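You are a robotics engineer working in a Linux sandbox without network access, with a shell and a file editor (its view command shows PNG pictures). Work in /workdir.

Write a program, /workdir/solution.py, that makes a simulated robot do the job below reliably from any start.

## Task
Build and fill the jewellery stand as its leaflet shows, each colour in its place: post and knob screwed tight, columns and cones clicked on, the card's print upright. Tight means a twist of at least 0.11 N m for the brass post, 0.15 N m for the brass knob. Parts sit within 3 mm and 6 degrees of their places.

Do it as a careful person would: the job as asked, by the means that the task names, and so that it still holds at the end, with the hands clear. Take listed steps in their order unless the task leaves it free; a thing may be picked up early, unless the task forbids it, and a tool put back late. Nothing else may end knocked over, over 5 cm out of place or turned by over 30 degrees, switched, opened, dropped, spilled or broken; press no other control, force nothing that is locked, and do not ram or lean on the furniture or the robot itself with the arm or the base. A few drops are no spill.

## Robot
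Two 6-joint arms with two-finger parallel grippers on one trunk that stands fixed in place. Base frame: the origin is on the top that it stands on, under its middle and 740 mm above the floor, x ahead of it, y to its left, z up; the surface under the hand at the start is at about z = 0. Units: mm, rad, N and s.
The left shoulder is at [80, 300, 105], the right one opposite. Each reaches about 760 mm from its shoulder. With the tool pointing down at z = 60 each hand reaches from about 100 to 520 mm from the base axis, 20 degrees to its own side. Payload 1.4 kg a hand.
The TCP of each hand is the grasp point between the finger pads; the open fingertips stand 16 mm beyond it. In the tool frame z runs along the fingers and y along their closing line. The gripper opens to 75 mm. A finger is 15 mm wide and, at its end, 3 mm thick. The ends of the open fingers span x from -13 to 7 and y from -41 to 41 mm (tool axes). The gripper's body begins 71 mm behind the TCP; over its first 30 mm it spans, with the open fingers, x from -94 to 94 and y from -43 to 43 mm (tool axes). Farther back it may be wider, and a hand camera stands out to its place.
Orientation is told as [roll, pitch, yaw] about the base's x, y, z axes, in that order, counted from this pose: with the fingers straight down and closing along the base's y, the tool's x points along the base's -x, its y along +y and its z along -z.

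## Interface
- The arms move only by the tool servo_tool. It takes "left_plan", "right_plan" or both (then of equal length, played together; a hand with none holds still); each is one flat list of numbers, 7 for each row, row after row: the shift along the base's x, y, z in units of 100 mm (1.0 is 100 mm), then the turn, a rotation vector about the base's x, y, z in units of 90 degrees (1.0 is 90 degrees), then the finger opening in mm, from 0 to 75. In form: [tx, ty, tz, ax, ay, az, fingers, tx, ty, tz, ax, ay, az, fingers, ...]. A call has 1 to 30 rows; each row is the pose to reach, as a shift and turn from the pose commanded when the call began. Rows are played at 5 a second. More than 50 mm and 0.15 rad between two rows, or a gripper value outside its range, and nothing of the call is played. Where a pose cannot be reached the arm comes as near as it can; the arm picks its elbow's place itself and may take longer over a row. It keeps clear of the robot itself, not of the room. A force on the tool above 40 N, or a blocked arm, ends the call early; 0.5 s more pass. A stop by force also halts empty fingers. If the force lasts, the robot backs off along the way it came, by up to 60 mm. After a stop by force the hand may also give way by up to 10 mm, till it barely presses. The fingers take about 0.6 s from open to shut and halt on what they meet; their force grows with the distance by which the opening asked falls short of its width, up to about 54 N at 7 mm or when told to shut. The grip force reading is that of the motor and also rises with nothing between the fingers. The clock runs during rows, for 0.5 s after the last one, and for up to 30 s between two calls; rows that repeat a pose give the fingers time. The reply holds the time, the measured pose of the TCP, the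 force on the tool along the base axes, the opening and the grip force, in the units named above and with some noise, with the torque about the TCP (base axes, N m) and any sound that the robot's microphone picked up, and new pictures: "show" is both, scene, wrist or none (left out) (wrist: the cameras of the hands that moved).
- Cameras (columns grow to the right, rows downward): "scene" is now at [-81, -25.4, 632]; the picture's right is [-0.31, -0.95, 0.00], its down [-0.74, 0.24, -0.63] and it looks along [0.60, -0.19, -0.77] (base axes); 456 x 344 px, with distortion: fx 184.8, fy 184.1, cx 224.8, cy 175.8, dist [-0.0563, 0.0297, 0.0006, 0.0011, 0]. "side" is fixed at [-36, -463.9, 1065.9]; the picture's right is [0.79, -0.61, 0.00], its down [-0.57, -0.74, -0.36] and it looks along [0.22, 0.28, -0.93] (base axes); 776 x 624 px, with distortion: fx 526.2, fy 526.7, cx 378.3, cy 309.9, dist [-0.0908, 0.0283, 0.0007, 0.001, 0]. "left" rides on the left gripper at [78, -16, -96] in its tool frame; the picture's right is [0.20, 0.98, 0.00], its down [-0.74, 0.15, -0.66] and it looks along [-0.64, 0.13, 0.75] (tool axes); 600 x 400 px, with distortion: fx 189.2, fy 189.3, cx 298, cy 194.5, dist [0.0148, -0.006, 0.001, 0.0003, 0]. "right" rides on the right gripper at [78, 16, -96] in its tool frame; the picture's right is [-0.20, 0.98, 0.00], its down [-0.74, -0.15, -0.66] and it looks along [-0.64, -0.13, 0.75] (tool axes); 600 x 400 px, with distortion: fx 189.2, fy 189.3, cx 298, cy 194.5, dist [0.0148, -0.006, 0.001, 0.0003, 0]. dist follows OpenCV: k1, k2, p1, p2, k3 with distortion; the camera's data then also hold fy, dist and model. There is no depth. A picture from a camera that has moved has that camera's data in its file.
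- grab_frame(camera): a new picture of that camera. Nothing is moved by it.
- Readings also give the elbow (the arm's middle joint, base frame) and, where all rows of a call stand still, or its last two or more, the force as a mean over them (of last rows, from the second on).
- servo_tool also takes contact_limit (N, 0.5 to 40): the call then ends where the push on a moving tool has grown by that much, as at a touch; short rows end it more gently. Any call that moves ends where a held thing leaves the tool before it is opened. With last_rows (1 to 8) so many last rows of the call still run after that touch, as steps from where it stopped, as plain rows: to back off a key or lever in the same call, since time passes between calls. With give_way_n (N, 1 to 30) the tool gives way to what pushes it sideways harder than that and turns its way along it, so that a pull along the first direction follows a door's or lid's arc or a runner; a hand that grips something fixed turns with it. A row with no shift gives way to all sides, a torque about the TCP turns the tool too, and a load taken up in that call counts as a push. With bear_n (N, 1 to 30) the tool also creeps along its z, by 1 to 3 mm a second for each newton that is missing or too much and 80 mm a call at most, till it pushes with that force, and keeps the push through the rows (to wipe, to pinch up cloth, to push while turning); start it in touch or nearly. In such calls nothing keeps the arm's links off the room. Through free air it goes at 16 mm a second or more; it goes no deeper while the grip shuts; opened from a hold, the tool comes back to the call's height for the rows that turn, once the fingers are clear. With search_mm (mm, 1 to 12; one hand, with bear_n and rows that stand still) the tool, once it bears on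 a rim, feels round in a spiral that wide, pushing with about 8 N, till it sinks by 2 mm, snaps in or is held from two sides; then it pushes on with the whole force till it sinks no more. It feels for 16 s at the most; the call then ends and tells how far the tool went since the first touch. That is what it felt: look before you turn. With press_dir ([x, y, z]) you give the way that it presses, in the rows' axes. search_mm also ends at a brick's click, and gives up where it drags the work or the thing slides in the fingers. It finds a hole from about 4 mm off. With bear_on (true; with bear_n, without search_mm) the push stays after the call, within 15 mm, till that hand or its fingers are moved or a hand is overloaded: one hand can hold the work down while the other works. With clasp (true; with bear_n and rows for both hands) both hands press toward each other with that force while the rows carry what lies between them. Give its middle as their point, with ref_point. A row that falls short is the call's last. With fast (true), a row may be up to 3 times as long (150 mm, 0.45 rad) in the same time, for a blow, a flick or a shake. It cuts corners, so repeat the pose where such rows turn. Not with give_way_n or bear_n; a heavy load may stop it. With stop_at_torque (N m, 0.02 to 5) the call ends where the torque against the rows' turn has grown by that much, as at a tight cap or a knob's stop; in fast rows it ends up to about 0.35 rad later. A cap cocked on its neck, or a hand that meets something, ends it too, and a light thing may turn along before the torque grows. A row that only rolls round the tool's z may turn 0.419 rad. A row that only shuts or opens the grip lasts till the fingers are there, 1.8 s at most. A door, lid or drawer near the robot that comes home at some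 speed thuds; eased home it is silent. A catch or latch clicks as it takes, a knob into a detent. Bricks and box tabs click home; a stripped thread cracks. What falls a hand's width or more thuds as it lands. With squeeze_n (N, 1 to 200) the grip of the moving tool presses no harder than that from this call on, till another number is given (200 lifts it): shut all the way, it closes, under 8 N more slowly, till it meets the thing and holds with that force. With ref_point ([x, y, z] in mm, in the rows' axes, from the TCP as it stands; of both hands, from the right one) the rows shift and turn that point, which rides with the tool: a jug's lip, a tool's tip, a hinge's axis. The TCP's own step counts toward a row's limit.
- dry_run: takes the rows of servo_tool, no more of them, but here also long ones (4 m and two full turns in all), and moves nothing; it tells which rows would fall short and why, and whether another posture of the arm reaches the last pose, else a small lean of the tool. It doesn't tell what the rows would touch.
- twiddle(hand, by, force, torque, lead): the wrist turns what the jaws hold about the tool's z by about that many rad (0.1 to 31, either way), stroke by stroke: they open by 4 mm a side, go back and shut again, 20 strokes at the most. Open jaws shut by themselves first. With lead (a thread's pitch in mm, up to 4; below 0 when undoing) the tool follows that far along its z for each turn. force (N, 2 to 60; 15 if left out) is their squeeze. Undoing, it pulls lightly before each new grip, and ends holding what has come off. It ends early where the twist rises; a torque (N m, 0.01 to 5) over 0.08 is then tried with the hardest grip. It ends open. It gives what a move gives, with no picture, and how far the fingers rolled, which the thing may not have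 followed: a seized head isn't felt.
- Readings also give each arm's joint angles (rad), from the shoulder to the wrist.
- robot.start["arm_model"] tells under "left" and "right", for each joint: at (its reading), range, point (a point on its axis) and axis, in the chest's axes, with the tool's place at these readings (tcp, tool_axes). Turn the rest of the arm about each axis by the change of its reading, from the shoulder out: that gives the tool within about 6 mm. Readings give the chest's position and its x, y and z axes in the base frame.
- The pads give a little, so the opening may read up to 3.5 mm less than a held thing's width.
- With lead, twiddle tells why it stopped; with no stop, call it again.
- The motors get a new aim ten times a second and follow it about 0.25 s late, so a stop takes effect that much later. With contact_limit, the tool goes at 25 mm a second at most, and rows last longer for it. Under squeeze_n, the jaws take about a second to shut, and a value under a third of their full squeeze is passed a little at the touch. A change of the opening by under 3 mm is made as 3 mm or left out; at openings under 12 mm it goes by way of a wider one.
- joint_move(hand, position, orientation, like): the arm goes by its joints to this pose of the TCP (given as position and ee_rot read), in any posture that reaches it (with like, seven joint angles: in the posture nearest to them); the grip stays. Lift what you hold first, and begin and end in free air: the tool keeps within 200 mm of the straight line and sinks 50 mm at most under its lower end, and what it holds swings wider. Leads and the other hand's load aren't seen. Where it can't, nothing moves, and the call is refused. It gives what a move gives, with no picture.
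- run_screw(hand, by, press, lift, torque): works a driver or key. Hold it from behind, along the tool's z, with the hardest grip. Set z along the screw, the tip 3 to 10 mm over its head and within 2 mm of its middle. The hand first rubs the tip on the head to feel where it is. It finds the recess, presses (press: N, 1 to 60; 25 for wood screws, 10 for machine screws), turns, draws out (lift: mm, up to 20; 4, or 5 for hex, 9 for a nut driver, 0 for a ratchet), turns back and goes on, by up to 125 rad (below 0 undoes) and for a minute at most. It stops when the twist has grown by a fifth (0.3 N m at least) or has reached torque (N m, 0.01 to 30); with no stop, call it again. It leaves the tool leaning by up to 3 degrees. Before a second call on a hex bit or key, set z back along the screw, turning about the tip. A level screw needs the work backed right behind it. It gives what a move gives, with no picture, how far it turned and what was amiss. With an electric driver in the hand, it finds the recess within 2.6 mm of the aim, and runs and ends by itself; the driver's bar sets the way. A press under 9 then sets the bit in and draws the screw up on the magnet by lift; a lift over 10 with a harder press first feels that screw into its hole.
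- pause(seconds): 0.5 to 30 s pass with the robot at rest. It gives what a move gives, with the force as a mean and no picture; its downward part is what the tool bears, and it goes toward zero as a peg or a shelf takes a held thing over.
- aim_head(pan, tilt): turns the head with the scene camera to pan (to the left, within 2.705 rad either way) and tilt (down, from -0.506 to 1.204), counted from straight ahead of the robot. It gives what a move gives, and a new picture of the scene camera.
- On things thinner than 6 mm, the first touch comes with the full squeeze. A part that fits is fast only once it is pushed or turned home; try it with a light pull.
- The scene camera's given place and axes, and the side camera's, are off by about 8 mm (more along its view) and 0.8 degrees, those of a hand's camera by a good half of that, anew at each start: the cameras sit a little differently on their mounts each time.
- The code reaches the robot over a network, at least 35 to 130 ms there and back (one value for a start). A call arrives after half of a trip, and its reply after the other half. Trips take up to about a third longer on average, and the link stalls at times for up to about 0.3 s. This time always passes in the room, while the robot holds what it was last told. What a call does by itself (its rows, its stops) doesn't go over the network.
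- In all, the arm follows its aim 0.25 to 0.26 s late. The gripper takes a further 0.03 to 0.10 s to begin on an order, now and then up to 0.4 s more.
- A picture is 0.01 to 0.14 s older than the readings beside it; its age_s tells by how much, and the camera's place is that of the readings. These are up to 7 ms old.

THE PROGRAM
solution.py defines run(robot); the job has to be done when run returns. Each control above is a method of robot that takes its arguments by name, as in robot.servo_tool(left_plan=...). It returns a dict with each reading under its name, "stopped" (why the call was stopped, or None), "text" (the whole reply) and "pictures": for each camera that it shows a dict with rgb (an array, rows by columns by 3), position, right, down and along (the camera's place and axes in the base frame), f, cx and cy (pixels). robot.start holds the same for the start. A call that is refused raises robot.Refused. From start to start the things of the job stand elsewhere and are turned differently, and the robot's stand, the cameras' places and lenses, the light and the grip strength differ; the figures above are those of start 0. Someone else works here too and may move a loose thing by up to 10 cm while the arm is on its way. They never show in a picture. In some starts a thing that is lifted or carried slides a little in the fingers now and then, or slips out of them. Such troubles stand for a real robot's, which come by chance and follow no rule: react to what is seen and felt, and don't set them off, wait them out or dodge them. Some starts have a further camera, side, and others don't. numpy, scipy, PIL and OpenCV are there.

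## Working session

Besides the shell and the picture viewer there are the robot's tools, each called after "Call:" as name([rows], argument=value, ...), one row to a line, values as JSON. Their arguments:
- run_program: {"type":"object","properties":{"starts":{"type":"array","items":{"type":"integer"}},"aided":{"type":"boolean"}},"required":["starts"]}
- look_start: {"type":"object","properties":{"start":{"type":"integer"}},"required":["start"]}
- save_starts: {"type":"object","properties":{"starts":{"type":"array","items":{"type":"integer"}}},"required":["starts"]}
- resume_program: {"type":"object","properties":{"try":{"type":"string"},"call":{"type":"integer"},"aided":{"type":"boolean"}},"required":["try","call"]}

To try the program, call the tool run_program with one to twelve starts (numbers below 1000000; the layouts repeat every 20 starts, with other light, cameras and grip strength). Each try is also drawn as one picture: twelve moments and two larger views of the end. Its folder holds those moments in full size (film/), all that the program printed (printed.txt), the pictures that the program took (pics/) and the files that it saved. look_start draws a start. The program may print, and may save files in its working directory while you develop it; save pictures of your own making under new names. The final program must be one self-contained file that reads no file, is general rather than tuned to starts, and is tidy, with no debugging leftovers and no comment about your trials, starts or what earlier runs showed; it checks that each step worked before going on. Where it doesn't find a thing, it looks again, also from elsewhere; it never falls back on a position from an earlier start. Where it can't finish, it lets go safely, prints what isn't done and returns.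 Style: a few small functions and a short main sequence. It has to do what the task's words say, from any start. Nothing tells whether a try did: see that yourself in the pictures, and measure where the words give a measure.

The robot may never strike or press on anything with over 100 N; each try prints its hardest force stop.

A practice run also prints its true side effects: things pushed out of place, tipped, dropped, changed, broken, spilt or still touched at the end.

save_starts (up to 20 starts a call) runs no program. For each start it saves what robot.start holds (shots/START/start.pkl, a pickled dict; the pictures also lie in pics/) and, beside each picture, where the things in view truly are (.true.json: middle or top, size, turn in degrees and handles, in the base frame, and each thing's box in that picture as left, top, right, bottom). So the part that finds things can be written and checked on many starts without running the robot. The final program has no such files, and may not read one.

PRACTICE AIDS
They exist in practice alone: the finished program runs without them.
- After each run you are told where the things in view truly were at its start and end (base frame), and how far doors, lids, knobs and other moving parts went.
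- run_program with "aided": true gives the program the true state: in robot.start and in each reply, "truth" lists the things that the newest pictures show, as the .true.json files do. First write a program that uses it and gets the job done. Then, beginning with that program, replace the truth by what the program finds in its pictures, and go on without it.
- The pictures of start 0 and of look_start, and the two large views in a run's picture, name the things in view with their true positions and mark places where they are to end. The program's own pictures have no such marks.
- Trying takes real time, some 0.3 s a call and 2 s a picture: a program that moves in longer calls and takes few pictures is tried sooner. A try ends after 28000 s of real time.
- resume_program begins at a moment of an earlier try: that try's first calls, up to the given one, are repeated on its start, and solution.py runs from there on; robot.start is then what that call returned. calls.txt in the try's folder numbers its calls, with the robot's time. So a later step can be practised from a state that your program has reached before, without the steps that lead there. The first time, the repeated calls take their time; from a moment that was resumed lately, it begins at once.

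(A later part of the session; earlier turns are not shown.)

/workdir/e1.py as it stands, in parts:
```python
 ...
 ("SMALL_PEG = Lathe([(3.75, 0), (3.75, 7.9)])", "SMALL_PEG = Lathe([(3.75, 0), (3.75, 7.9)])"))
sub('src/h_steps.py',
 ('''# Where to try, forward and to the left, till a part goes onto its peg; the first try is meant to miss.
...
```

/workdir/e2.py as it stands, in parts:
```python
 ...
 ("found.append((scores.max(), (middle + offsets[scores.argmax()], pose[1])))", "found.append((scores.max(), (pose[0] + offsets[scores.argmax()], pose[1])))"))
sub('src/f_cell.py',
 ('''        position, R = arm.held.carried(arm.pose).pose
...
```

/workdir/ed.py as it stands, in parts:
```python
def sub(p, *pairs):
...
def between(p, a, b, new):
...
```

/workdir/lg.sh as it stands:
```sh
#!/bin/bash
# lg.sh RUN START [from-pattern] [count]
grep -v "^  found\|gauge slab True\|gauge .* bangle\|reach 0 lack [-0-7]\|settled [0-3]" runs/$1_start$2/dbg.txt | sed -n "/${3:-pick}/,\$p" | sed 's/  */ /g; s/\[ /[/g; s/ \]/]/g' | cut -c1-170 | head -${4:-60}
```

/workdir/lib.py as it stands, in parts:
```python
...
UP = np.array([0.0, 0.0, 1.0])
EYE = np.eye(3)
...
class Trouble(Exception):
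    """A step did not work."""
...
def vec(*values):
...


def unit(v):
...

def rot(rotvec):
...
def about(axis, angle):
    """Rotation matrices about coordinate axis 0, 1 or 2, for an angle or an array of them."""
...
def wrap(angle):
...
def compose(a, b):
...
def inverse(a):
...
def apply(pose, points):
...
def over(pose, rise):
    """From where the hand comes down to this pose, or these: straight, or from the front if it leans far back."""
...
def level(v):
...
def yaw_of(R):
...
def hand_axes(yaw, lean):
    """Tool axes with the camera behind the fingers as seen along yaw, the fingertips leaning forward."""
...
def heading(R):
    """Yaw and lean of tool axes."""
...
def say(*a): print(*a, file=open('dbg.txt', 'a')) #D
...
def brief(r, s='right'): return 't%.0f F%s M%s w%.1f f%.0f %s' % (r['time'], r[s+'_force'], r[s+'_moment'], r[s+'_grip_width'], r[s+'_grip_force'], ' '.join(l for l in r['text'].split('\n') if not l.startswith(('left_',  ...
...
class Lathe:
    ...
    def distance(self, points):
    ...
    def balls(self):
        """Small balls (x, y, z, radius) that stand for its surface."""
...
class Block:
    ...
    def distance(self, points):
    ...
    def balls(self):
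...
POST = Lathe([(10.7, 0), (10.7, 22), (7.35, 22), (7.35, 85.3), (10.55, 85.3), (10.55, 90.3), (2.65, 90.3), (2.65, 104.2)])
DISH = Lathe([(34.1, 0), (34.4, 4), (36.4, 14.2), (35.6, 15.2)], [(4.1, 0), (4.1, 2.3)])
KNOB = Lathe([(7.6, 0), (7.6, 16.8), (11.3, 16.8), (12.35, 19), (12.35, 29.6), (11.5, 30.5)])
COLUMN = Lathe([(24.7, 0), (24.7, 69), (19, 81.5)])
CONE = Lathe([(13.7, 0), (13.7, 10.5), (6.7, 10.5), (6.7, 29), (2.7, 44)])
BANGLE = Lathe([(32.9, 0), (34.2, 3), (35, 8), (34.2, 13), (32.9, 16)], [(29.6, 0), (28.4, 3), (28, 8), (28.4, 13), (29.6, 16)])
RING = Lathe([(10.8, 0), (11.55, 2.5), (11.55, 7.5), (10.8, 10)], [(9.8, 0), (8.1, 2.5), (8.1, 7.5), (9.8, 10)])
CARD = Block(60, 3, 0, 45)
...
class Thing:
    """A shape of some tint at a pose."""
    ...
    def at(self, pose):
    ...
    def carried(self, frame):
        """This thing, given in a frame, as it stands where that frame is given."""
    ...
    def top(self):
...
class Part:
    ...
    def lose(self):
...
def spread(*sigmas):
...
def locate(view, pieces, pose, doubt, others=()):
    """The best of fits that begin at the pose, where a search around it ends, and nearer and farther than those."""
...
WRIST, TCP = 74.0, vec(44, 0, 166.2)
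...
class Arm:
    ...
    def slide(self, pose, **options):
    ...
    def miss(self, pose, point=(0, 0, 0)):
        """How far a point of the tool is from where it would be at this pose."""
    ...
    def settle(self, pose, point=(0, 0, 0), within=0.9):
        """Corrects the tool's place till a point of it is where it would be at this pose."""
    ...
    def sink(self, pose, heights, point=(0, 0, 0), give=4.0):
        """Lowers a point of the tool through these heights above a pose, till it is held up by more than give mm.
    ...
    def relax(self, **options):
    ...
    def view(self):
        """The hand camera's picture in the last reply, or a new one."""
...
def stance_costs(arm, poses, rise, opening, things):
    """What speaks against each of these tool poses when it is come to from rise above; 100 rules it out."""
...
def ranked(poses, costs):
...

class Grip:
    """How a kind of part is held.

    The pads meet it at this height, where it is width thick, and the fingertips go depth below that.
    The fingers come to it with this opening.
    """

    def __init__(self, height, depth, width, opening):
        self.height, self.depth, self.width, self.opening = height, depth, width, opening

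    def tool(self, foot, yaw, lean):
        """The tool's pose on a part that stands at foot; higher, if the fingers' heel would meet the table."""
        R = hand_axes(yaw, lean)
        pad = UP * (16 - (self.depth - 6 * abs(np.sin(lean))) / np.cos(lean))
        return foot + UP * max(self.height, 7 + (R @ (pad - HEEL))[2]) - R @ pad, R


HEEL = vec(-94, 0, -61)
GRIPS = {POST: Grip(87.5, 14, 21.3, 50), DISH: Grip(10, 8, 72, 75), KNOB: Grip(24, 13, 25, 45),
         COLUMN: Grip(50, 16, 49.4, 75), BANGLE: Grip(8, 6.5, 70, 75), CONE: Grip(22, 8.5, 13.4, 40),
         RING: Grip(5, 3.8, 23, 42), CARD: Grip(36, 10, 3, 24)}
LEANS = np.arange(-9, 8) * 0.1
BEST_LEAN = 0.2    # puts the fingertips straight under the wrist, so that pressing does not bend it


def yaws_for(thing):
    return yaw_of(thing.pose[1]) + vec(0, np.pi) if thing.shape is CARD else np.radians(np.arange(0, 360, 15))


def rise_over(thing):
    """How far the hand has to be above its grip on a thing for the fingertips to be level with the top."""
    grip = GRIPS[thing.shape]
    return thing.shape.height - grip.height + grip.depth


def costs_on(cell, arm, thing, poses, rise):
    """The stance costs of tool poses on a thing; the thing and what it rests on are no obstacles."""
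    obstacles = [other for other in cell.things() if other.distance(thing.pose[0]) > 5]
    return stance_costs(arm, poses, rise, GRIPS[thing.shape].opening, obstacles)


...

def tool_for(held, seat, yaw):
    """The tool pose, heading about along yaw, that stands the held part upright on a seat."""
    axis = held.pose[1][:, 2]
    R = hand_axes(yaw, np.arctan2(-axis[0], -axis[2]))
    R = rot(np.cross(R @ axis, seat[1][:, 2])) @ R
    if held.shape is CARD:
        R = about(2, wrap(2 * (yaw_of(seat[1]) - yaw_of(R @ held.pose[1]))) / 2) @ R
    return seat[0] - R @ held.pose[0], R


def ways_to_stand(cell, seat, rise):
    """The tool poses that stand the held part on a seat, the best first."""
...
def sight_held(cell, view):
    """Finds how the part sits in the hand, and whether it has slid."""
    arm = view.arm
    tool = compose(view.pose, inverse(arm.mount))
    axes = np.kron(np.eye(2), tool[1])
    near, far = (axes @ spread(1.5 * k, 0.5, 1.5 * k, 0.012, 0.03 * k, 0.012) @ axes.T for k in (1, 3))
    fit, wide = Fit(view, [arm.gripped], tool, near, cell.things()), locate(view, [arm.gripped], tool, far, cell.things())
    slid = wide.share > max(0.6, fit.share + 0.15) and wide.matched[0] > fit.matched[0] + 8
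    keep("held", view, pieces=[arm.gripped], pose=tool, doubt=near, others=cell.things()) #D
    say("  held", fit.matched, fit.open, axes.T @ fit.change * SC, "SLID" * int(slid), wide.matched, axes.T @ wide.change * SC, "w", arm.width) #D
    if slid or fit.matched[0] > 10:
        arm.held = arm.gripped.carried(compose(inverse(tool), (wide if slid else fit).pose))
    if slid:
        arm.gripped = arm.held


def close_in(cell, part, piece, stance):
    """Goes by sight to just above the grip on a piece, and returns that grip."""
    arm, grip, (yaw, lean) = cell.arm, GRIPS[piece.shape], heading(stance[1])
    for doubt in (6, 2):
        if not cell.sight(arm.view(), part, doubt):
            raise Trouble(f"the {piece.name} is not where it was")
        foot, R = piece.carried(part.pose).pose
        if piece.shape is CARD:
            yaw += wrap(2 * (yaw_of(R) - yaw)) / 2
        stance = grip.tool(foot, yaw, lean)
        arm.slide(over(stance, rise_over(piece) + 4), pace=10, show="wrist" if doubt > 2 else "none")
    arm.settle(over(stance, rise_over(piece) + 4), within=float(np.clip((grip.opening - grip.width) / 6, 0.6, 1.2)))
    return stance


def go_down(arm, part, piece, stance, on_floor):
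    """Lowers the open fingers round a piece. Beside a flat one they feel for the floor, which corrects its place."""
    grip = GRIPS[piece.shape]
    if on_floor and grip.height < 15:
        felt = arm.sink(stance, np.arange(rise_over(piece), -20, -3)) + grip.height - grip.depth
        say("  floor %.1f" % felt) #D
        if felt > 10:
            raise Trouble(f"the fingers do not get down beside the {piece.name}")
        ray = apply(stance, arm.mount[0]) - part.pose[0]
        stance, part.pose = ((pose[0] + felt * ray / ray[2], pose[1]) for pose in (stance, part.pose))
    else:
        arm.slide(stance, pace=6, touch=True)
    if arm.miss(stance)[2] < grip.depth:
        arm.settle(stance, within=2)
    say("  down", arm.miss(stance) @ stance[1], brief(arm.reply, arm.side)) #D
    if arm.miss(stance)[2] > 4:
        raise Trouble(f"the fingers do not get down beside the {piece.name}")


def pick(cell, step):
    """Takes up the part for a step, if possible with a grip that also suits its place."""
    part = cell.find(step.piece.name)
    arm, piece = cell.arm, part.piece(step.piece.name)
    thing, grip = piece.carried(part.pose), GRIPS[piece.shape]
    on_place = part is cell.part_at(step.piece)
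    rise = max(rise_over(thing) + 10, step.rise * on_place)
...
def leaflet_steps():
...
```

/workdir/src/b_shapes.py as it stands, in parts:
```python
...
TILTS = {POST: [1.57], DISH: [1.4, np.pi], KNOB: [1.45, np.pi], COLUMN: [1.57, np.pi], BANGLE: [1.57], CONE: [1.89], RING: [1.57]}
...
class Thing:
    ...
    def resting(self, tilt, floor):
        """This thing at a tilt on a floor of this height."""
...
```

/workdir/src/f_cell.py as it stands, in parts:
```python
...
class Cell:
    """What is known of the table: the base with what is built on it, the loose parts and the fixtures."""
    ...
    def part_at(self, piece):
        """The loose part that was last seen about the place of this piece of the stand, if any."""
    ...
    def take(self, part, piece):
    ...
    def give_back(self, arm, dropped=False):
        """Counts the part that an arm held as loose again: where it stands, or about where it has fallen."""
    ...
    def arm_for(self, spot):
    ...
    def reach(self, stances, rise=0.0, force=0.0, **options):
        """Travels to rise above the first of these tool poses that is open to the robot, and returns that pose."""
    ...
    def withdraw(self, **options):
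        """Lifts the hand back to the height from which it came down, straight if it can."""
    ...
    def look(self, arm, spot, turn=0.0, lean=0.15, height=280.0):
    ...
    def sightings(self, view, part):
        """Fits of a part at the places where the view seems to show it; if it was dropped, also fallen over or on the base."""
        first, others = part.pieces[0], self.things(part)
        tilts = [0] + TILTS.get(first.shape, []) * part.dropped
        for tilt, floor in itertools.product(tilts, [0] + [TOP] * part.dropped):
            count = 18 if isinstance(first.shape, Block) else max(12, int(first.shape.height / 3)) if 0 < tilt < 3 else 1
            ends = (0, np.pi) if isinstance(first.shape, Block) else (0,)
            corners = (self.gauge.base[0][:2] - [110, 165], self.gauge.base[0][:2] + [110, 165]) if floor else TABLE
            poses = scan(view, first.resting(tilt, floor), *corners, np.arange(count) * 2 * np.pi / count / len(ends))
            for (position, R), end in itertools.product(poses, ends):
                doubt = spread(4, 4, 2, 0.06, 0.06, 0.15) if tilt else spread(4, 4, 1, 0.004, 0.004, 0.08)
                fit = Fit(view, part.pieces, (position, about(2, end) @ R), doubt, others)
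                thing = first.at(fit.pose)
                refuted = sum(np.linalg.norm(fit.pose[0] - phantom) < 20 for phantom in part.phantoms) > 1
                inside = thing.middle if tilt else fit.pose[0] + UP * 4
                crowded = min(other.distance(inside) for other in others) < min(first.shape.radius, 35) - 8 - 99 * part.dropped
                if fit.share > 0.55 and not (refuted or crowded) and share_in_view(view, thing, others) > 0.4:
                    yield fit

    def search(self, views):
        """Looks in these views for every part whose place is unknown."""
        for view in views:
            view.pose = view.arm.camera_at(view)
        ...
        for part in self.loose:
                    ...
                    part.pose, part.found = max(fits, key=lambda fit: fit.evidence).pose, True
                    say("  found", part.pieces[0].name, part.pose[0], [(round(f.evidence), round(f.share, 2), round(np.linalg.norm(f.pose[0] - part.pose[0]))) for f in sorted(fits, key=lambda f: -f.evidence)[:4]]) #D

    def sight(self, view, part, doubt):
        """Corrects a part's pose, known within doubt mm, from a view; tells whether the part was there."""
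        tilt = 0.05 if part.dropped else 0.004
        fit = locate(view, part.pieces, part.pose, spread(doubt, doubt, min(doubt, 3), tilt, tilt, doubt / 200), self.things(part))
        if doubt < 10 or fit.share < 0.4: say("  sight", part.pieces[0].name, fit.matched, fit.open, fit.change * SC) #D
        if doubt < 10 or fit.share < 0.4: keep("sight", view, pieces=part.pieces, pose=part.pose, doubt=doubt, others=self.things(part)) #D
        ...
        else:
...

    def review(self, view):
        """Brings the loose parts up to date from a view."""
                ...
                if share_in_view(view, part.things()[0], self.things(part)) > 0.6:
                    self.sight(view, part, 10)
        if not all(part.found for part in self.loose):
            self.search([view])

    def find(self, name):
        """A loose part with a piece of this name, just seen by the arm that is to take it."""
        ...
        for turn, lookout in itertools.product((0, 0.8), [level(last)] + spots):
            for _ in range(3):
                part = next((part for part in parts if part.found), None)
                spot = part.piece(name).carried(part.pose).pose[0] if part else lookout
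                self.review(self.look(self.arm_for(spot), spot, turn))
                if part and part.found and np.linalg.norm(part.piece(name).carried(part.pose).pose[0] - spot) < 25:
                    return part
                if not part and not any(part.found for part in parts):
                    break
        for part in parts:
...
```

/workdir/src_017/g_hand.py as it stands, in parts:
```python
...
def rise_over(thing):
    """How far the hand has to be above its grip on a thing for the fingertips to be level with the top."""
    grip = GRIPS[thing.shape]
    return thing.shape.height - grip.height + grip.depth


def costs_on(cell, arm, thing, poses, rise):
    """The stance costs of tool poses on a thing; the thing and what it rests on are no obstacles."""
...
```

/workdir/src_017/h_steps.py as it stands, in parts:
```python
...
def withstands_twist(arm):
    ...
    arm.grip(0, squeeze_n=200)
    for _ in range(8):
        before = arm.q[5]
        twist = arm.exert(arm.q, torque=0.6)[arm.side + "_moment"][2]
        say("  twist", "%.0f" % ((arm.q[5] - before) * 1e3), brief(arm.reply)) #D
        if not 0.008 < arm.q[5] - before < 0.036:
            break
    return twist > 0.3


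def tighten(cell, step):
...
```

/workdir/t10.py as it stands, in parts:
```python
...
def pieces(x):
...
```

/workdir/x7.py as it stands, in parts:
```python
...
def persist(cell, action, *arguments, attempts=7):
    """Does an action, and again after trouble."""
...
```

```bash
cd /workdir; cat > e3.py <<'E'
from ed import *
sub('src/f_cell.py',
 ('''                inside = thing.middle if tilt else fit.pose[0] + UP * 4
                crowded = min(other.distance(inside) for other in others) < min(first.shape.radius, 35) - 8 - 99 * part.dropped
''', '''                room = min(other.distance(level(thing.middle) + UP * (floor + 4)) for other in others)
                crowded = room < (1 if part.dropped else min(first.shape.radius, 35) - 8)
'''),
 ('''        tilt = 0.05 if part.dropped else 0.004
        fit = locate(view, part.pieces, part.pose, spread(doubt, doubt, min(doubt, 3), tilt, tilt, doubt / 200), self.things(part))
''', '''        tilt, turn = (0.04, 0.1) if part.dropped else (0.004, doubt / 200)
        fit = locate(view, part.pieces, part.pose, spread(doubt, doubt, min(doubt, 3), tilt, tilt, turn), self.things(part))
'''),
 ('''                    self.sight(view, part, 10)
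''', '''                    part.found = not part.dropped and self.sight(view, part, 10)
'''),
 ('''say("  found", part.pieces[0].name, part.pose[0], [(round(f.evidence), round(f.share, 2), round(''', '''say("  found", part.pieces[0].name, part.pose[0], [(round(f.evidence), round(f.share, 2), round(np.degrees(part.pieces[0].at(f.pose).tilt)), round('''),
 ('''                self.review(self.look(self.arm_for(spot), spot, turn))
''', '''                self.review(self.look(self.arm_for(spot), spot, turn, height=190 if part and part.dropped else 280))
'''))
between('src/g_hand.py', 'class Grip:', 'def tool_for', '''class Grip:
    """How a kind of part is held.

    The pads meet it at this height, where it is width thick, and the fingertips go depth below that.
    The fingers come to it with this opening. If it has fallen over, they take it at its waist.
    """

    def __init__(self, height, depth, width, opening, waist=0.0):
        self.height, self.depth, self.width, self.opening, self.waist = height, depth, width, opening, waist

    def tool(self, foot, yaw, lean):
        """The tool's pose on a part that stands at foot; higher, if the hand would meet the table."""
        R = hand_axes(yaw, lean)
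        pad = UP * (16 - (self.depth - 6 * abs(np.sin(lean))) / np.cos(lean))
        return foot + UP * max(self.height, 7 + R[2] @ pad - underside(R)) - R @ pad, R


GRIPS = {POST: Grip(87.5, 14, 21.3, 50, 50), DISH: Grip(10, 8, 72, 75, 9), KNOB: Grip(24, 13, 25, 45, 24),
         COLUMN: Grip(50, 16, 49.4, 75, 40), BANGLE: Grip(8, 6.5, 70, 75, 8), CONE: Grip(22, 8.5, 13.4, 40, 5),
         RING: Grip(5, 3.8, 23, 42, 5), CARD: Grip(36, 10, 3, 24)}
LEANS = np.arange(-9, 9) * 0.1
BEST_LEAN = 0.2    # puts the fingertips straight under the wrist, so that pressing does not bend it


def underside(R):
    """How high the lowest point of the gripper's body and the camera is above the TCP, at these tool axes."""
    return min(R[2] @ vec(-94, 0, -61), R[2] @ vec(78, 0, -103) - 25)


def grip_for(thing):
    """The grip on a thing as it stands or lies, and the foot that this grip counts from."""
    grip, (radii, levels) = GRIPS[thing.shape], getattr(thing.shape, "profile", EYE[:2, :2]).T
    if not thing.fallen:
        return grip, thing.pose[0]
    waist = apply(thing.pose, UP * grip.waist)
    height, width = waist[2] - thing.bottom, 2 * np.interp(grip.waist, levels, radii)
    return Grip(height, min(height - 1.5, 12), width, grip.opening), waist - UP * height


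def yaws_for(thing):
    """The yaws at which the fingers can close on a thing: across a card, or across the axis of a part that lies."""
    if thing.shape is CARD:
        return yaw_of(thing.pose[1]) + vec(0, np.pi)
    if thing.fallen and thing.tilt < 2.6:
        return np.arctan2(*thing.pose[1][1::-1, 2]) + vec(0, np.pi)
    return np.radians(np.arange(0, 360, 15))


def rise_over(thing):
    """How far the hand has to be above its grip on a thing for the fingertips to be level with the top."""
    grip = grip_for(thing)[0]
    return thing.top - thing.bottom - grip.height + grip.depth


def costs_on(cell, arm, thing, poses, rise):
    """The stance costs of tool poses on a thing; the thing and what it rests on are no obstacles."""
    grip, foot = grip_for(thing)
    obstacles = [other for other in cell.things() if other.distance(foot) > 5]
    return stance_costs(arm, poses, rise, grip.opening, obstacles)


def upright_lean(held):
    """The tool's lean at which the held part is upright."""
    return np.arctan2(-held.pose[1][0, 2], -held.pose[1][2, 2])


def resting_lean(held):
    """The lean that rests the held part on the table as near to upright as the hand allows, and the tilt that is left."""
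    leans, points = np.r_[upright_lean(held), np.arange(-1, 1.2, 0.04)], held.balls[:, :3]
    free = [lean for lean, R in zip(leans, hand_axes(0, leans)) if underside(R) > (points @ R[2]).min() + 4 and abs(lean) < 1.2]
    return min(((lean, abs(wrap(lean - leans[0]))) for lean in free), key=lambda option: option[1], default=(0.0, np.pi))


def grips_on(cell, arm, thing, rise):
    """All tool poses that grip a thing, and their costs by lean and yaw. One that has fallen has to be turned up by them."""
    grip, foot = grip_for(thing)
    poses = [grip.tool(foot, yaw, lean) for lean in LEANS for yaw in yaws_for(thing)]
    costs = costs_on(cell, arm, thing, poses, rise)
    costs += [100 * (apply(inverse(pose), foot + UP * grip.height)[2] > 17 and grip.height < 15) for pose in poses]
    if thing.fallen:
        costs += [25 * resting_lean(thing.carried(inverse(pose)))[1] for pose in poses]
    return poses, costs.reshape(len(LEANS), -1) + 3 * np.abs(LEANS - BEST_LEAN)[:, None]


''')
sub('src/g_hand.py',
 ('''    axis = held.pose[1][:, 2]
    R = hand_axes(yaw, np.arctan2(-axis[0], -axis[2]))
    R = rot(np.cross(R @ axis, seat[1][:, 2])) @ R
''', '''    R = hand_axes(yaw, upright_lean(held))
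    R = rot(np.cross(R @ held.pose[1][:, 2], seat[1][:, 2])) @ R
'''),
 ('''    """Finds how the part sits in the hand, and whether it has slid."""''', '''    """Finds how the part sits in the hand. Returns how far it has slid in the fingers."""'''),
 ('''    if slid:
        arm.gripped = arm.held
''', '''    if slid:
        arm.gripped = arm.held
    return slid * np.linalg.norm(wide.change[:3])
'''))
between('src/g_hand.py', 'def close_in', None, '''def close_in(cell, part, piece, stance):
    """Goes by sight to just above the grip on a piece, and returns that grip."""
    arm, (yaw, lean) = cell.arm, heading(stance[1])
    for doubt in (6, 2):
        if not cell.sight(arm.view(), part, doubt):
            raise Trouble(f"the {piece.name} is not where it was")
        thing = piece.carried(part.pose)
        grip, foot = grip_for(thing)
        stance = grip.tool(foot, min(yaws_for(thing), key=lambda other: abs(wrap(other - yaw))), lean)
        arm.slide(over(stance, rise_over(thing) + 4), pace=10, show="wrist" if doubt > 2 else "none")
    arm.settle(over(stance, rise_over(thing) + 4), within=float(np.clip((grip.opening - grip.width) / 6, 0.6, 1.2)))
    return stance


def go_down(arm, part, piece, stance, on_floor):
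    """Lowers the open fingers round a piece. Beside a flat one they feel for the floor, which corrects its place."""
    thing = piece.carried(part.pose)
    grip = grip_for(thing)[0]
    if on_floor and grip.height < 16:
        felt = arm.sink(stance, np.arange(rise_over(thing), -20, -3)) + grip.height - grip.depth
        say("  floor %.1f" % felt) #D
        if felt > 10:
            raise Trouble(f"the fingers do not get down beside the {piece.name}")
        ray = apply(stance, arm.mount[0]) - part.pose[0]
        stance, part.pose = ((pose[0] + felt * ray / max(ray[2], np.hypot(*ray[:2]) / 1.5) * [1, 1, 0] + felt * UP, pose[1])
                             for pose in (stance, part.pose))
    else:
        arm.slide(stance, pace=6, touch=True)
    if arm.miss(stance)[2] < grip.depth:
        arm.settle(stance, within=2)
    say("  down", arm.miss(stance) @ stance[1], brief(arm.reply, arm.side)) #D
    if arm.miss(stance)[2] > 4:
        raise Trouble(f"the fingers do not get down beside the {piece.name}")


def grasp(cell, part, piece):
    """Shuts the fingers on a piece and lifts it. Returns how far it has slid in them meanwhile."""
    arm, thing = cell.arm, piece.carried(part.pose)
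    grip, (position, R) = grip_for(thing)[0], thing.carried(inverse(arm.pose)).pose
    arm.grip(0, squeeze_n=200)
    say("  shut", brief(arm.reply, arm.side)) #D
    if not max(grip.width - 4.5, 0.8) < arm.width < grip.width + 2:
        arm.grip(grip.opening)
        raise Trouble(f"the fingers have not got the {piece.name}")
    arm.held = arm.gripped = piece.at((position * [1, 0, 1], about(1, np.arctan2(R[0, 2], R[2, 2]))))
    cell.take(part, piece)
    cell.withdraw(show="wrist")
    return sight_held(cell, arm.view())


def pick(cell, step):
    """Takes up the part for a step, if possible with a grip that also suits its place.

    One that had fallen over, or that hangs by a poor grip, is stood on the table instead.
    """
    part = cell.find(step.piece.name)
    arm, piece = cell.arm, part.piece(step.piece.name)
    thing, on_place = piece.carried(part.pose), part is cell.part_at(step.piece)
    rise = max(rise_over(thing) + 10, step.rise * on_place)
    poses, costs = grips_on(cell, arm, thing, rise)
    if arm is cell.right and not thing.fallen:
        later = grips_on(cell, arm, step.piece.carried(cell.gauge.base), step.rise)[1]
        costs += np.minimum(later.min(1, keepdims=True), 30)
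    say("pick", piece.name, arm.side, thing.pose[0], "tilt %.2f" % thing.tilt, "cost %.1f" % costs.min(), "t%.0f" % arm.reply["time"]) #D
    if costs.min() >= 100:
        part.lose()
    arm.opening = GRIPS[piece.shape].opening
    stance = close_in(cell, part, piece, cell.reach(ranked(poses, costs.ravel()), rise, show="wrist"))
    go_down(arm, part, piece, stance, not on_place)
    slid = grasp(cell, part, piece)
    if thing.fallen:
        set_aside(cell)
    elif slid > 15 and thing.bottom < 5 and not part.pieces:
        put_down(cell, level(thing.pose[0]), heading(stance[1])[0])


def lower(arm, stance, top, bottom):
    """Lowers the held part, in small steps near these two heights above a pose. Returns the height at which it touches."""
    heights = [height for height in np.arange(top - 3, bottom - 10, -3.0) if not bottom + 8 < height < top - 13]
    return arm.sink(stance, heights, arm.held.pose[0], 2.5 if arm.held.shape is POST else 3.5)


def let_go(cell):
    """Opens the hand on a part that stands, and lifts it clear."""
    arm = cell.arm
    arm.relax()
    part = cell.give_back(arm)
    arm.grip(GRIPS[part.pieces[0].shape].opening)
    cell.withdraw(show="wrist")


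def resting_pose(held, spot, yaw):
    """The tool pose that rests the held part on a spot of the table."""
    R = hand_axes(yaw, resting_lean(held)[0])
    thing = held.carried((np.zeros(3), R))
    return spot - level(thing.middle) - UP * thing.bottom, R


def put_down(cell, spot, yaw):
    """Lowers the held part onto the table, and lets go of it."""
    arm, stance = cell.arm, resting_pose(cell.arm.held, spot, yaw)
    arm.sink(stance, np.arange(11, -17, -3), arm.held.middle)
    cell.hover = max(cell.hover, arm.pose[0][2] + arm.held.carried(arm.pose).top - arm.pose[0][2] + 20)
    let_go(cell)


def set_aside(cell):
    """Stands the held part on a free spot of the table that is handy for the right arm."""
    arm, things, held = cell.arm, cell.things(), cell.arm.held
    spots = np.array(list(itertools.product(np.arange(80, 460, 15), np.arange(-600, 120, 15), [0.0])))
    gaps = np.min([thing.distance(spots + UP * 5) for thing in things], 0) - held.shape.radius
    strain = sum(np.abs(np.linalg.norm(spots - each.foot, axis=1) - 290) ** 2 for each in {arm, cell.right}) / 100
    costs = strain + 4 * np.maximum(45 - gaps, 0) + np.linalg.norm(spots - arm.pose[0], axis=1) / 10 + 1e4 * (gaps < 12)
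    say("aside", held.name, arm.side, spots[np.argmin(costs)], "gap %.0f" % gaps[np.argmin(costs)], "lean %.2f left %.2f" % resting_lean(held)) #D

    def stances(spot):
        poses = [resting_pose(held, spot, yaw) for yaw in np.radians(np.arange(0, 360, 15))]
        return ranked(poses, stance_costs(arm, poses, 25, GRIPS[held.shape].opening, things))[:3]

    stance = cell.reach((pose for spot in ranked(spots, costs / 100) for pose in stances(spot)), 25, show="wrist")
    sight_held(cell, arm.view())
    put_down(cell, level(apply(stance, held.middle)), heading(stance[1])[0])
''')
sub('src/g_hand.py', ("arm.pose[0][2] + arm.held.carried(arm.pose).top - arm.pose[0][2] + 20", "arm.held.carried(arm.pose).top + 20"))
sub('src/h_steps.py',
 ('''    for _ in range(3):
        if not cell.arm.held:
            pick(cell, step)
        stances = cell.arm is cell.right and ways_to_stand(cell, compose(cell.gauge.base, step.piece.pose), step.rise)
        if stances and not (step.fastening and abs(heading(stances[0][1])[1] - BEST_LEAN) > 0.45):
            return stances
        set_aside(cell)
''', '''    for _ in range(8):
        if not cell.arm.held:
            pick(cell, step)
            continue
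        stances = cell.arm is cell.right and ways_to_stand(cell, compose(cell.gauge.base, step.piece.pose), step.rise)
        if stances and not (step.fastening and abs(heading(stances[0][1])[1] - BEST_LEAN) > 0.45):
            return stances
        set_aside(cell)
'''))
E
python3 e3.py; cat src/z_main.py dev_tail.py > x7.py; ./build.sh x7.py; cat t_plan.py | head -40; python3 - <<'E'
from lib import *
for sh,n in ((POST,'post'),(DISH,'dish'),(KNOB,'knob'),(COLUMN,'col'),(BANGLE,'bangle'),(CONE,'cone'),(RING,'ring')):
    for tilt in [0]+TILTS[sh]:
        t=Thing(n,sh,'x').resting(tilt,0); g,foot=grip_for(t)
        out=[]
        for yaw in (0,np.pi):
          for lean in LEANS:
            p=g.tool(foot,yaw,lean); z=apply(inverse(p),foot+UP*g.height)[2]
            rl=resting_lean(t.carried(inverse(p)))
            out.append((25*rl[1]+3*abs(lean-.2)+100*(z>17 and g.height<15),yaw,lean,z,*rl))
        if not tilt: print(n,'upright leans ok',[round(o[2],1) for o in out[:18] if o[0]<100][::100],[round(o[2],1) for o in out[:18] if o[0]<100][-1], 'rest',max(o[5] for o in out if o[0]<100).round(2)); continue
        print('  ',n,tilt,'h %.1f d %.1f w %.1f rise %.1f'%(g.height,g.depth,g.width,rise_over(t)),[np.round(min(o for o in out if o[1]==y),2).tolist() for y in (0,np.pi)])
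E
```

```text
import pickle, time
from lib import *
class R:
    class Refused(Exception): pass
    def __init__(s,n): s.start=pickle.load(open(f'shots/{n}/start.pkl','rb'))
c=Cell(R(4)); c.gauge.base=(vec(330,-241,0),about(2,np.radians(-80))); c.arm=arm=c.right
S=leaflet_steps()
for b,y in (((330,-241),-80),((259,-230),-73),((262,-245),-108),((333,-227),-108),((290,-240),-90)):
    c.gauge.base=(vec(*b,0),about(2,np.radians(y))); c.built=bare_base(); out=[]
    for s in S:
        th=s.piece.carried(c.gauge.base); t=time.time()
        P,C=grips_on(c,arm,th,s.rise); i=np.argmin(C[11]); 
        gap=min(clearance(stacked([over(P[11*C.shape[1]+i],h)]),arm.balls(GRIPS[th.shape].opening),[o for o in c.things() if o.distance(th.pose[0])>5],-100)[0] for h in np.linspace(0,s.rise,6))
        out.append('%s %.0f/%.0f/g%.0f/n%d'%(s.piece.name[:4],C.min(),C[11].min(),gap,(C[11]<100).sum())); c.built.append(s.piece)
    print(b,y,' '.join(out),'%.2f'%(time.time()-t))
post upright leans ok [-0.9] 0.8 rest 0.0
   post 1.57 h 10.7 d 9.2 w 14.7 rise 19.9 [[2.1, 0.0, -0.5, 8.75, 1.07, 0.0], [1.2, 3.14, 0.6, 8.91, -0.97, 0.0]]
dish upright leans ok [-0.7] 0.8 rest 0.0
   dish 1.4 h 35.1 d 12.0 w 70.8 rise 48.8 [[2.7, 0.0, -0.7, 5.36, 0.7, 0.0], [1.8, 3.14, 0.8, 4.95, -0.6, 0.0]]
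   dish 3.141592653589793 h 6.2 d 4.7 w 70.8 rise 13.7 [[37.34, 0.0, 0.8, 15.43, -0.92, 1.42], [37.34, 3.14, 0.8, 15.43, -0.92, 1.42]]
knob upright leans ok [-0.9] 0.8 rest 0.0
   knob 1.45 h 12.9 d 11.4 w 24.7 rise 24.3 [[2.4, 0.0, -0.6, 6.34, 0.85, 0.0], [1.5, 3.14, 0.7, 6.2, -0.75, 0.0]]
   knob 3.141592653589793 h 6.5 d 5.0 w 24.7 rise 29.0 [[42.34, 0.0, 0.8, 15.0, -0.72, 1.62], [42.34, 3.14, 0.8, 15.0, -0.72, 1.62]]
col upright leans ok [-0.9] 0.8 rest 0.0
   col 1.57 h 24.7 d 12.0 w 49.4 rise 36.7 [[2.4, 0.0, -0.6, 5.57, 0.97, 0.0], [1.5, 3.14, 0.7, 5.36, -0.87, 0.0]]
   col 3.141592653589793 h 41.5 d 12.0 w 49.4 rise 52.0 [[35.34, 0.0, -0.9, 4.26, 0.96, 1.28], [35.34, 3.14, -0.9, 4.26, 0.96, 1.28]]
bangle upright leans ok [-0.7] 0.8 rest 0.0
   bangle 1.57 h 35.0 d 12.0 w 70.0 rise 47.0 [[3.0, 0.0, -0.8, 4.95, 0.77, 0.0], [5.05, 3.14, 0.8, 4.95, -0.64, 0.13]]
cone upright leans ok [-0.9] 0.8 rest 0.0
   cone 1.89 h 14.8 d 12.0 w 27.4 rise 26.6 [[11.25, 0.0, -0.8, 14.48, 0.76, 0.33], [13.05, 3.14, 0.8, 4.95, -0.64, 0.45]]
ring upright leans ok [-0.6] 0.8 rest 0.0
   ring 1.57 h 11.6 d 10.1 w 23.1 rise 21.6 [[5.45, 0.0, -0.7, 10.43, 0.76, 0.11], [5.05, 3.14, 0.8, 7.75, -0.64, 0.13]]
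```

```bash
cd /workdir; cat > e4.py <<'E'
from ed import *
sub('src/g_hand.py',
 ('''    grip, (radii, levels) = GRIPS[thing.shape], getattr(thing.shape, "profile", EYE[:2, :2]).T
    if not thing.fallen:
        return grip, thing.pose[0]
    waist = apply(thing.pose, UP * grip.waist)
''', '''    grip = GRIPS[thing.shape]
    if not thing.fallen:
        return grip, thing.pose[0]
    waist, (radii, levels) = apply(thing.pose, UP * grip.waist), thing.shape.profile.T
'''),
 ('''    costs += [100 * (apply(inverse(pose), foot + UP * grip.height)[2] > 17 and grip.height < 15) for pose in poses]
''', '''    if thing.fallen or grip.height < 15:
        costs += [100 * (position[2] + underside(R) < foot[2] + HEADROOM + 0.1) for position, R in poses]
'''),
 ("max(self.height, 7 + R[2] @ pad - underside(R))", "max(self.height, HEADROOM + R[2] @ pad - underside(R))"),
 ("LEANS = np.arange(-9, 9) * 0.1\n", "LEANS = np.arange(-9, 9) * 0.1\nHEADROOM = 7.0     # mm that the gripper's body stays above the table\n"),
 ('''        ray = apply(stance, arm.mount[0]) - part.pose[0]
        stance, part.pose = ((pose[0] + felt * ray / max(ray[2], np.hypot(*ray[:2]) / 1.5) * [1, 1, 0] + felt * UP, pose[1])
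                             for pose in (stance, part.pose))
''', '''        ray = unit(apply(stance, arm.mount[0]) - thing.middle)
        shift = felt * (UP + level(ray) * ray[2] / (ray[2] ** 2 + 0.06))
        stance, part.pose = ((pose[0] + shift, pose[1]) for pose in (stance, part.pose))
'''))
E
python3 e4.py; cat > x9.py <<'E'
import os, traceback
def drop(cell, step, rng):
    pick(cell, step); arm = cell.arm
    things = cell.things()
    spots = np.array(list(itertools.product(np.arange(150, 460, 15), np.arange(-600, 150, 15), [0.0])))
    gaps = np.min([t.distance(spots + UP * 5) for t in things], 0)
    ok = spots[(gaps > 50) & (abs(np.linalg.norm(spots - arm.foot, axis=1) - 300) < 90)]
    spot = ok[rng.integers(len(ok))]; yaw = np.arctan2(*(spot - arm.foot)[1::-1])
    lean = rng.uniform(.7, 1.2)
    cell.reach([(spot + UP * h, hand_axes(yaw + d, lean)) for h in (rng.uniform(90, 130), 150) for d in (rng.uniform(-1, 1), 0)])
    say("DROP", step.piece.name, arm.pose[0], "t%.0f" % arm.reply["time"])
    arm.grip(75); cell.give_back(arm, dropped=True)
def run(robot):
    cell = Cell(robot); rng = np.random.default_rng(int(sum(robot.start["right_position"]) ** 2))
    S = {s.piece.name: s for s in leaflet_steps()}
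    try:
        persist(cell, Cell.survey, attempts=2)
        for name in ['knob', 'cone', 'column', ['post', 'dish', 'gold ring'][rng.integers(3)]]:
            try:
                persist(cell, drop, S[name], rng, attempts=2)
                persist(cell, fetch, S[name], attempts=4)
                say("GOT", name, "t%.0f" % cell.arm.reply["time"], "cpu %.0f" % __import__("time").process_time())
                persist(cell, set_aside, attempts=1)
            except Trouble as t:
                say("FAILED", name, t); persist(cell, finish, attempts=2)
        persist(cell, finish, attempts=2)
    except Exception: say("CRASH", traceback.format_exc()[-900:])
    say("END", "t%.0f" % cell.arm.reply["time"], "cpu %.0f" % __import__("time").process_time())
E
cat src/z_main.py x9.py > x7.py; ./build.sh x7.py
```

```text
(no output)
```

Call:
run_program(starts=[0,5,8,11], aided=true)

```text
start 0: the program ran to its end; ended at 254 s after 160 calls; force stops 0; side effects: none; picture: runs/018_start0/film.png
truly, at the start (base frame, mm): marble base middle [284.0, -228.0, 19.0], turned -83.0 degrees; red bangle middle [440.0, -31.0, 8.0], turned -179.0 degrees; yellow bangle middle [246.0, -14.0, 8.0], turned 174.0 degrees; green bangle middle [348.0, 115.0, 8.0], turned -167.0 degrees; blue bangle middle [155.0, 117.0, 8.0], turned 171.0 degrees; white bangle middle [536.0, 25.0, 8.0], turned 177.0 degrees; purple bangle middle [351.0, 21.0, 8.0], turned 177.0 degrees; gold ring middle [272.0, 124.0, 5.0], turned 162.0 degrees; pink ring middle [446.0, 106.0, 5.0], turned 150.0 degrees; teal ring middle [152.0, 208.0, 5.0], turned -168.0 degrees; trinket dish middle [305.0, -525.0, 8.0], turned -170.0 degrees; price card middle [164.0, -647.0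, 31.0], turned -117.0 degrees; bangle column middle [446.0, -439.0, 41.0], turned -54.0 degrees; bangle column middle [391.0, -604.0, 41.0], turned -88.0 degrees; ring cone middle [155.0, -427.0, 22.0], turned -103.0 degrees; ring cone middle [311.0, -429.0, 22.0], turned -114.0 degrees
truly, at the end (base frame, mm): marble base middle [284.0, -228.0, 19.0], turned -83.0 degrees; red bangle middle [440.0, -31.0, 8.0], turned -179.0 degrees; yellow bangle middle [246.0, -14.0, 8.0], turned 174.0 degrees; green bangle middle [348.0, 115.0, 8.0], turned -167.0 degrees; blue bangle middle [155.0, 117.0, 8.0], turned 171.0 degrees; white bangle middle [536.0, 25.0, 8.0], turned 177.0 degrees; purple bangle middle [351.0, 21.0, 8.0], turned 177.0 degrees; gold ring middle [272.0, 124.0, 5.0], turned 162.0 degrees; pink ring middle [446.0, 106.0, 5.0], turned 150.0 degrees; teal ring middle [152.0, 208.0, 5.0], turned -168.0 degrees; trinket dish middle [305.0, -525.0, 8.0], turned -170.0 degrees; price card middle [164.0, -647.0, 31.0], turned -117.0 degrees; bangle column middle [446.0, -439.0, 41.0], turned -54.0 degrees; bangle column middle [391.0, -604.0, 41.0], turned -88.0 degrees; ring cone middle [155.0, -427.0, 22.0], turned -103.0 degrees; ring cone middle [311.0, -429.0, 22.0], turned -114.0 degrees

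start 5: the program ran to its end; ended at 260 s after 168 calls; force stops 0; side effects: none; picture: runs/018_start5/film.png
truly, at the start (base frame, mm): marble base middle [311.0, -228.0, 19.0], turned -74.0 degrees; red bangle middle [464.0, 9.0, 8.0], turned -178.0 degrees; yellow bangle middle [106.0, -114.0, 8.0], turned 160.0 degrees; green bangle middle [347.0, 111.0, 8.0], turned 175.0 degrees; blue bangle middle [221.0, 7.0, 8.0], turned -145.0 degrees; white bangle middle [466.0, 122.0, 8.0], turned 174.0 degrees; purple bangle middle [346.0, 6.0, 8.0], turned -165.0 degrees; gold ring middle [283.0, 198.0, 5.0], turned 154.0 degrees; pink ring middle [244.0, 138.0, 5.0], turned -151.0 degrees; teal ring middle [179.0, 117.0, 5.0], turned 175.0 degrees; trinket dish middle [355.0, -535.0, 8.0], turned 141.0 degrees; price card middle [262.0, -669.0, 31.0], turned -96.0 degrees; bangle column middle [477.0, -446.0, 41.0], turned -114.0 degrees; bangle column middle [513.0, -529.0, 41.0], turned -69.0 degrees; ring cone middle [191.0, -436.0, 22.0], turned -60.0 degrees; ring cone middle [274.0, -440.0, 22.0], turned -87.0 degrees
truly, at the end (base frame, mm): marble base middle [311.0, -228.0, 19.0], turned -74.0 degrees; red bangle middle [464.0, 9.0, 8.0], turned -178.0 degrees; yellow bangle middle [106.0, -114.0, 8.0], turned 160.0 degrees; green bangle middle [347.0, 111.0, 8.0], turned 175.0 degrees; blue bangle middle [221.0, 7.0, 8.0], turned -145.0 degrees; white bangle middle [466.0, 122.0, 8.0], turned 174.0 degrees; purple bangle middle [346.0, 6.0, 8.0], turned -165.0 degrees; gold ring middle [283.0, 198.0, 5.0], turned 154.0 degrees; pink ring middle [244.0, 138.0, 5.0], turned -151.0 degrees; teal ring middle [179.0, 117.0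, 5.0], turned 175.0 degrees; trinket dish middle [355.0, -535.0, 8.0], turned 141.0 degrees; price card middle [262.0, -669.0, 31.0], turned -96.0 degrees; bangle column middle [477.0, -446.0, 41.0], turned -114.0 degrees; bangle column middle [513.0, -529.0, 41.0], turned -69.0 degrees; ring cone middle [151.0, -571.0, 22.0], turned -167.0 degrees; ring cone middle [274.0, -440.0, 22.0], turned -87.0 degrees

start 8: the program ran to its end; ended at 254 s after 160 calls; force stops 0; side effects: none; picture: runs/018_start8/film.png
truly, at the start (base frame, mm): marble base middle [301.0, -236.0, 19.0], turned -85.0 degrees; red bangle middle [460.0, -107.0, 8.0], turned -178.0 degrees; yellow bangle middle [175.0, 10.0, 8.0], turned 171.0 degrees; green bangle middle [351.0, 122.0, 8.0], turned -168.0 degrees; blue bangle middle [231.0, 104.0, 8.0], turned 177.0 degrees; white bangle middle [512.0, 29.0, 8.0], turned 174.0 degrees; purple bangle middle [312.0, 6.0, 8.0], turned 173.0 degrees; gold ring middle [432.0, 131.0, 5.0], turned -141.0 degrees; pink ring middle [344.0, 237.0, 5.0], turned -161.0 degrees; teal ring middle [227.0, 220.0, 5.0], turned -167.0 degrees; trinket dish middle [364.0, -531.0, 8.0], turned 173.0 degrees; price card middle [298.0, -638.0, 31.0], turned -105.0 degrees; bangle column middle [451.0, -464.0, 41.0], turned -79.0 degrees; bangle column middle [458.0, -576.0, 41.0], turned -81.0 degrees; ring cone middle [279.0, -486.0, 22.0], turned -118.0 degrees; ring cone middle [226.0, -472.0, 22.0], turned -101.0 degrees
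truly, at the end (base frame, mm): marble base middle [301.0, -236.0, 19.0], turned -85.0 degrees; red bangle middle [460.0, -107.0, 8.0], turned -178.0 degrees; yellow bangle middle [175.0, 10.0, 8.0], turned 171.0 degrees; green bangle middle [351.0, 122.0, 8.0], turned -168.0 degrees; blue bangle middle [231.0, 104.0, 8.0], turned 177.0 degrees; white bangle middle [512.0, 29.0, 8.0], turned 174.0 degrees; purple bangle middle [312.0, 6.0, 8.0], turned 173.0 degrees; gold ring middle [432.0, 131.0, 5.0], turned -141.0 degrees; pink ring middle [344.0, 237.0, 5.0], turned -161.0 degrees; teal ring middle [227.0, 220.0, 5.0], turned -167.0 degrees; trinket dish middle [364.0, -531.0, 8.0], turned 173.0 degrees; price card middle [298.0, -638.0, 31.0], turned -105.0 degrees; bangle column middle [451.0, -464.0, 41.0], turned -79.0 degrees; bangle column middle [458.0, -576.0, 41.0], turned -81.0 degrees; ring cone middle [279.0, -486.0, 22.0], turned -118.0 degrees; ring cone middle [226.0, -472.0, 22.0], turned -101.0 degrees

start 11: the program ran to its end; ended at 259 s after 172 calls; force stops 0; side effects: none; picture: runs/018_start11/film.png
truly, at the start (base frame, mm): marble base middle [333.0, -231.0, 19.0], turned -92.0 degrees; red bangle middle [450.0, -4.0, 8.0], turned 176.0 degrees; yellow bangle middle [143.0, 7.0, 8.0], turned -173.0 degrees; green bangle middle [346.0, 111.0, 8.0], turned 168.0 degrees; blue bangle middle [206.0, 122.0, 8.0], turned -178.0 degrees; white bangle middle [454.0, 138.0, 8.0], turned 169.0 degrees; purple bangle middle [342.0, -19.0, 8.0], turned 168.0 degrees; gold ring middle [421.0, 209.0, 5.0], turned 161.0 degrees; pink ring middle [349.0, 191.0, 5.0], turned 158.0 degrees; teal ring middle [184.0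, 225.0, 5.0], turned -150.0 degrees; trinket dish middle [328.0, -524.0, 8.0], turned -163.0 degrees; price card middle [266.0, -663.0, 31.0], turned -104.0 degrees; bangle column middle [446.0, -440.0, 41.0], turned -84.0 degrees; bangle column middle [458.0, -543.0, 41.0], turned -109.0 degrees; ring cone middle [169.0, -301.0, 22.0], turned -76.0 degrees; ring cone middle [322.0, -419.0, 22.0], turned -87.0 degrees
truly, at the end (base frame, mm): marble base middle [333.0, -231.0, 19.0], turned -92.0 degrees; red bangle middle [450.0, -4.0, 8.0], turned 176.0 degrees; yellow bangle middle [143.0, 7.0, 8.0], turned -173.0 degrees; green bangle middle [346.0, 111.0, 8.0], turned 168.0 degrees; blue bangle middle [206.0, 122.0, 8.0], turned -178.0 degrees; white bangle middle [454.0, 138.0, 8.0], turned 169.0 degrees; purple bangle middle [342.0, -19.0, 8.0], turned 168.0 degrees; gold ring middle [421.0, 209.0, 5.0], turned 161.0 degrees; pink ring middle [349.0, 191.0, 5.0], turned 158.0 degrees; teal ring middle [184.0, 225.0, 5.0], turned -150.0 degrees; trinket dish middle [328.0, -524.0, 8.0], turned -163.0 degrees; price card middle [266.0, -663.0, 31.0], turned -104.0 degrees; bangle column middle [446.0, -440.0, 41.0], turned -84.0 degrees; bangle column middle [458.0, -543.0, 41.0], turned -109.0 degrees; ring cone middle [169.0, -301.0, 22.0], turned -76.0 degrees; ring cone middle [235.0, -531.0, 22.0], turned -63.0 degrees
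```

```bash
cd /workdir; ./lg.sh 018 0 "TROUBLE\|pick\|CRASH" 12; grep "TROUBLE\|FAILED\|CRASH" runs/018_start5/dbg.txt | head -5 | cut -c1-200
```

```text
pick knob right [153.7 -482.2 -2.1] tilt 0.00 cost 0.0 t89
 sight knob [101] [112] [-0.6 -1.1 0.4 -0.6 1.1 0.]
 sight knob [105] [114] [-0.1 0.3 0.3 -0.6 1.3 0.]
 down [-0.5 0. -0.3] t97 F[0.4, 0.1, 0.7] M[-0.05, -0.01, -0.06] w44.8 f0 
 shut t99 F[1.8, 0.7, 1.6] M[-0.04, -0.02, -0.01] w24.3 f54 
 held [46] [49] [-0.9 -0.3 -1.8 1.4 -7.9 -0.2] [45] [-0.1 -0.2 -2.6 0.6 -17.7 -0.1] w 24.3
DROP knob [415.2 -162.8 119.1] t106
pick knob right [386.2 -220.9 -0.4] tilt 0.00 cost 7.2 t116
 sight knob [53] [85] [-3.2 1.4 1. -8.7 -12.2 -0.7]
 sight knob [49] [79] [-0.1 -0.2 -0.8 5. -5.8 0.6]
 settled 4 [-1.1 -0.5 6.1] [-2.6 30. 29.3 -30. 4.6 5.7]
 down [-0.1 -0.2 -6.2] t129 F[-1.8, -2.2, 17.2] M[0.43, 0.14, 0.17] w44.8 f0 
CRASH  1537, in fetch
```

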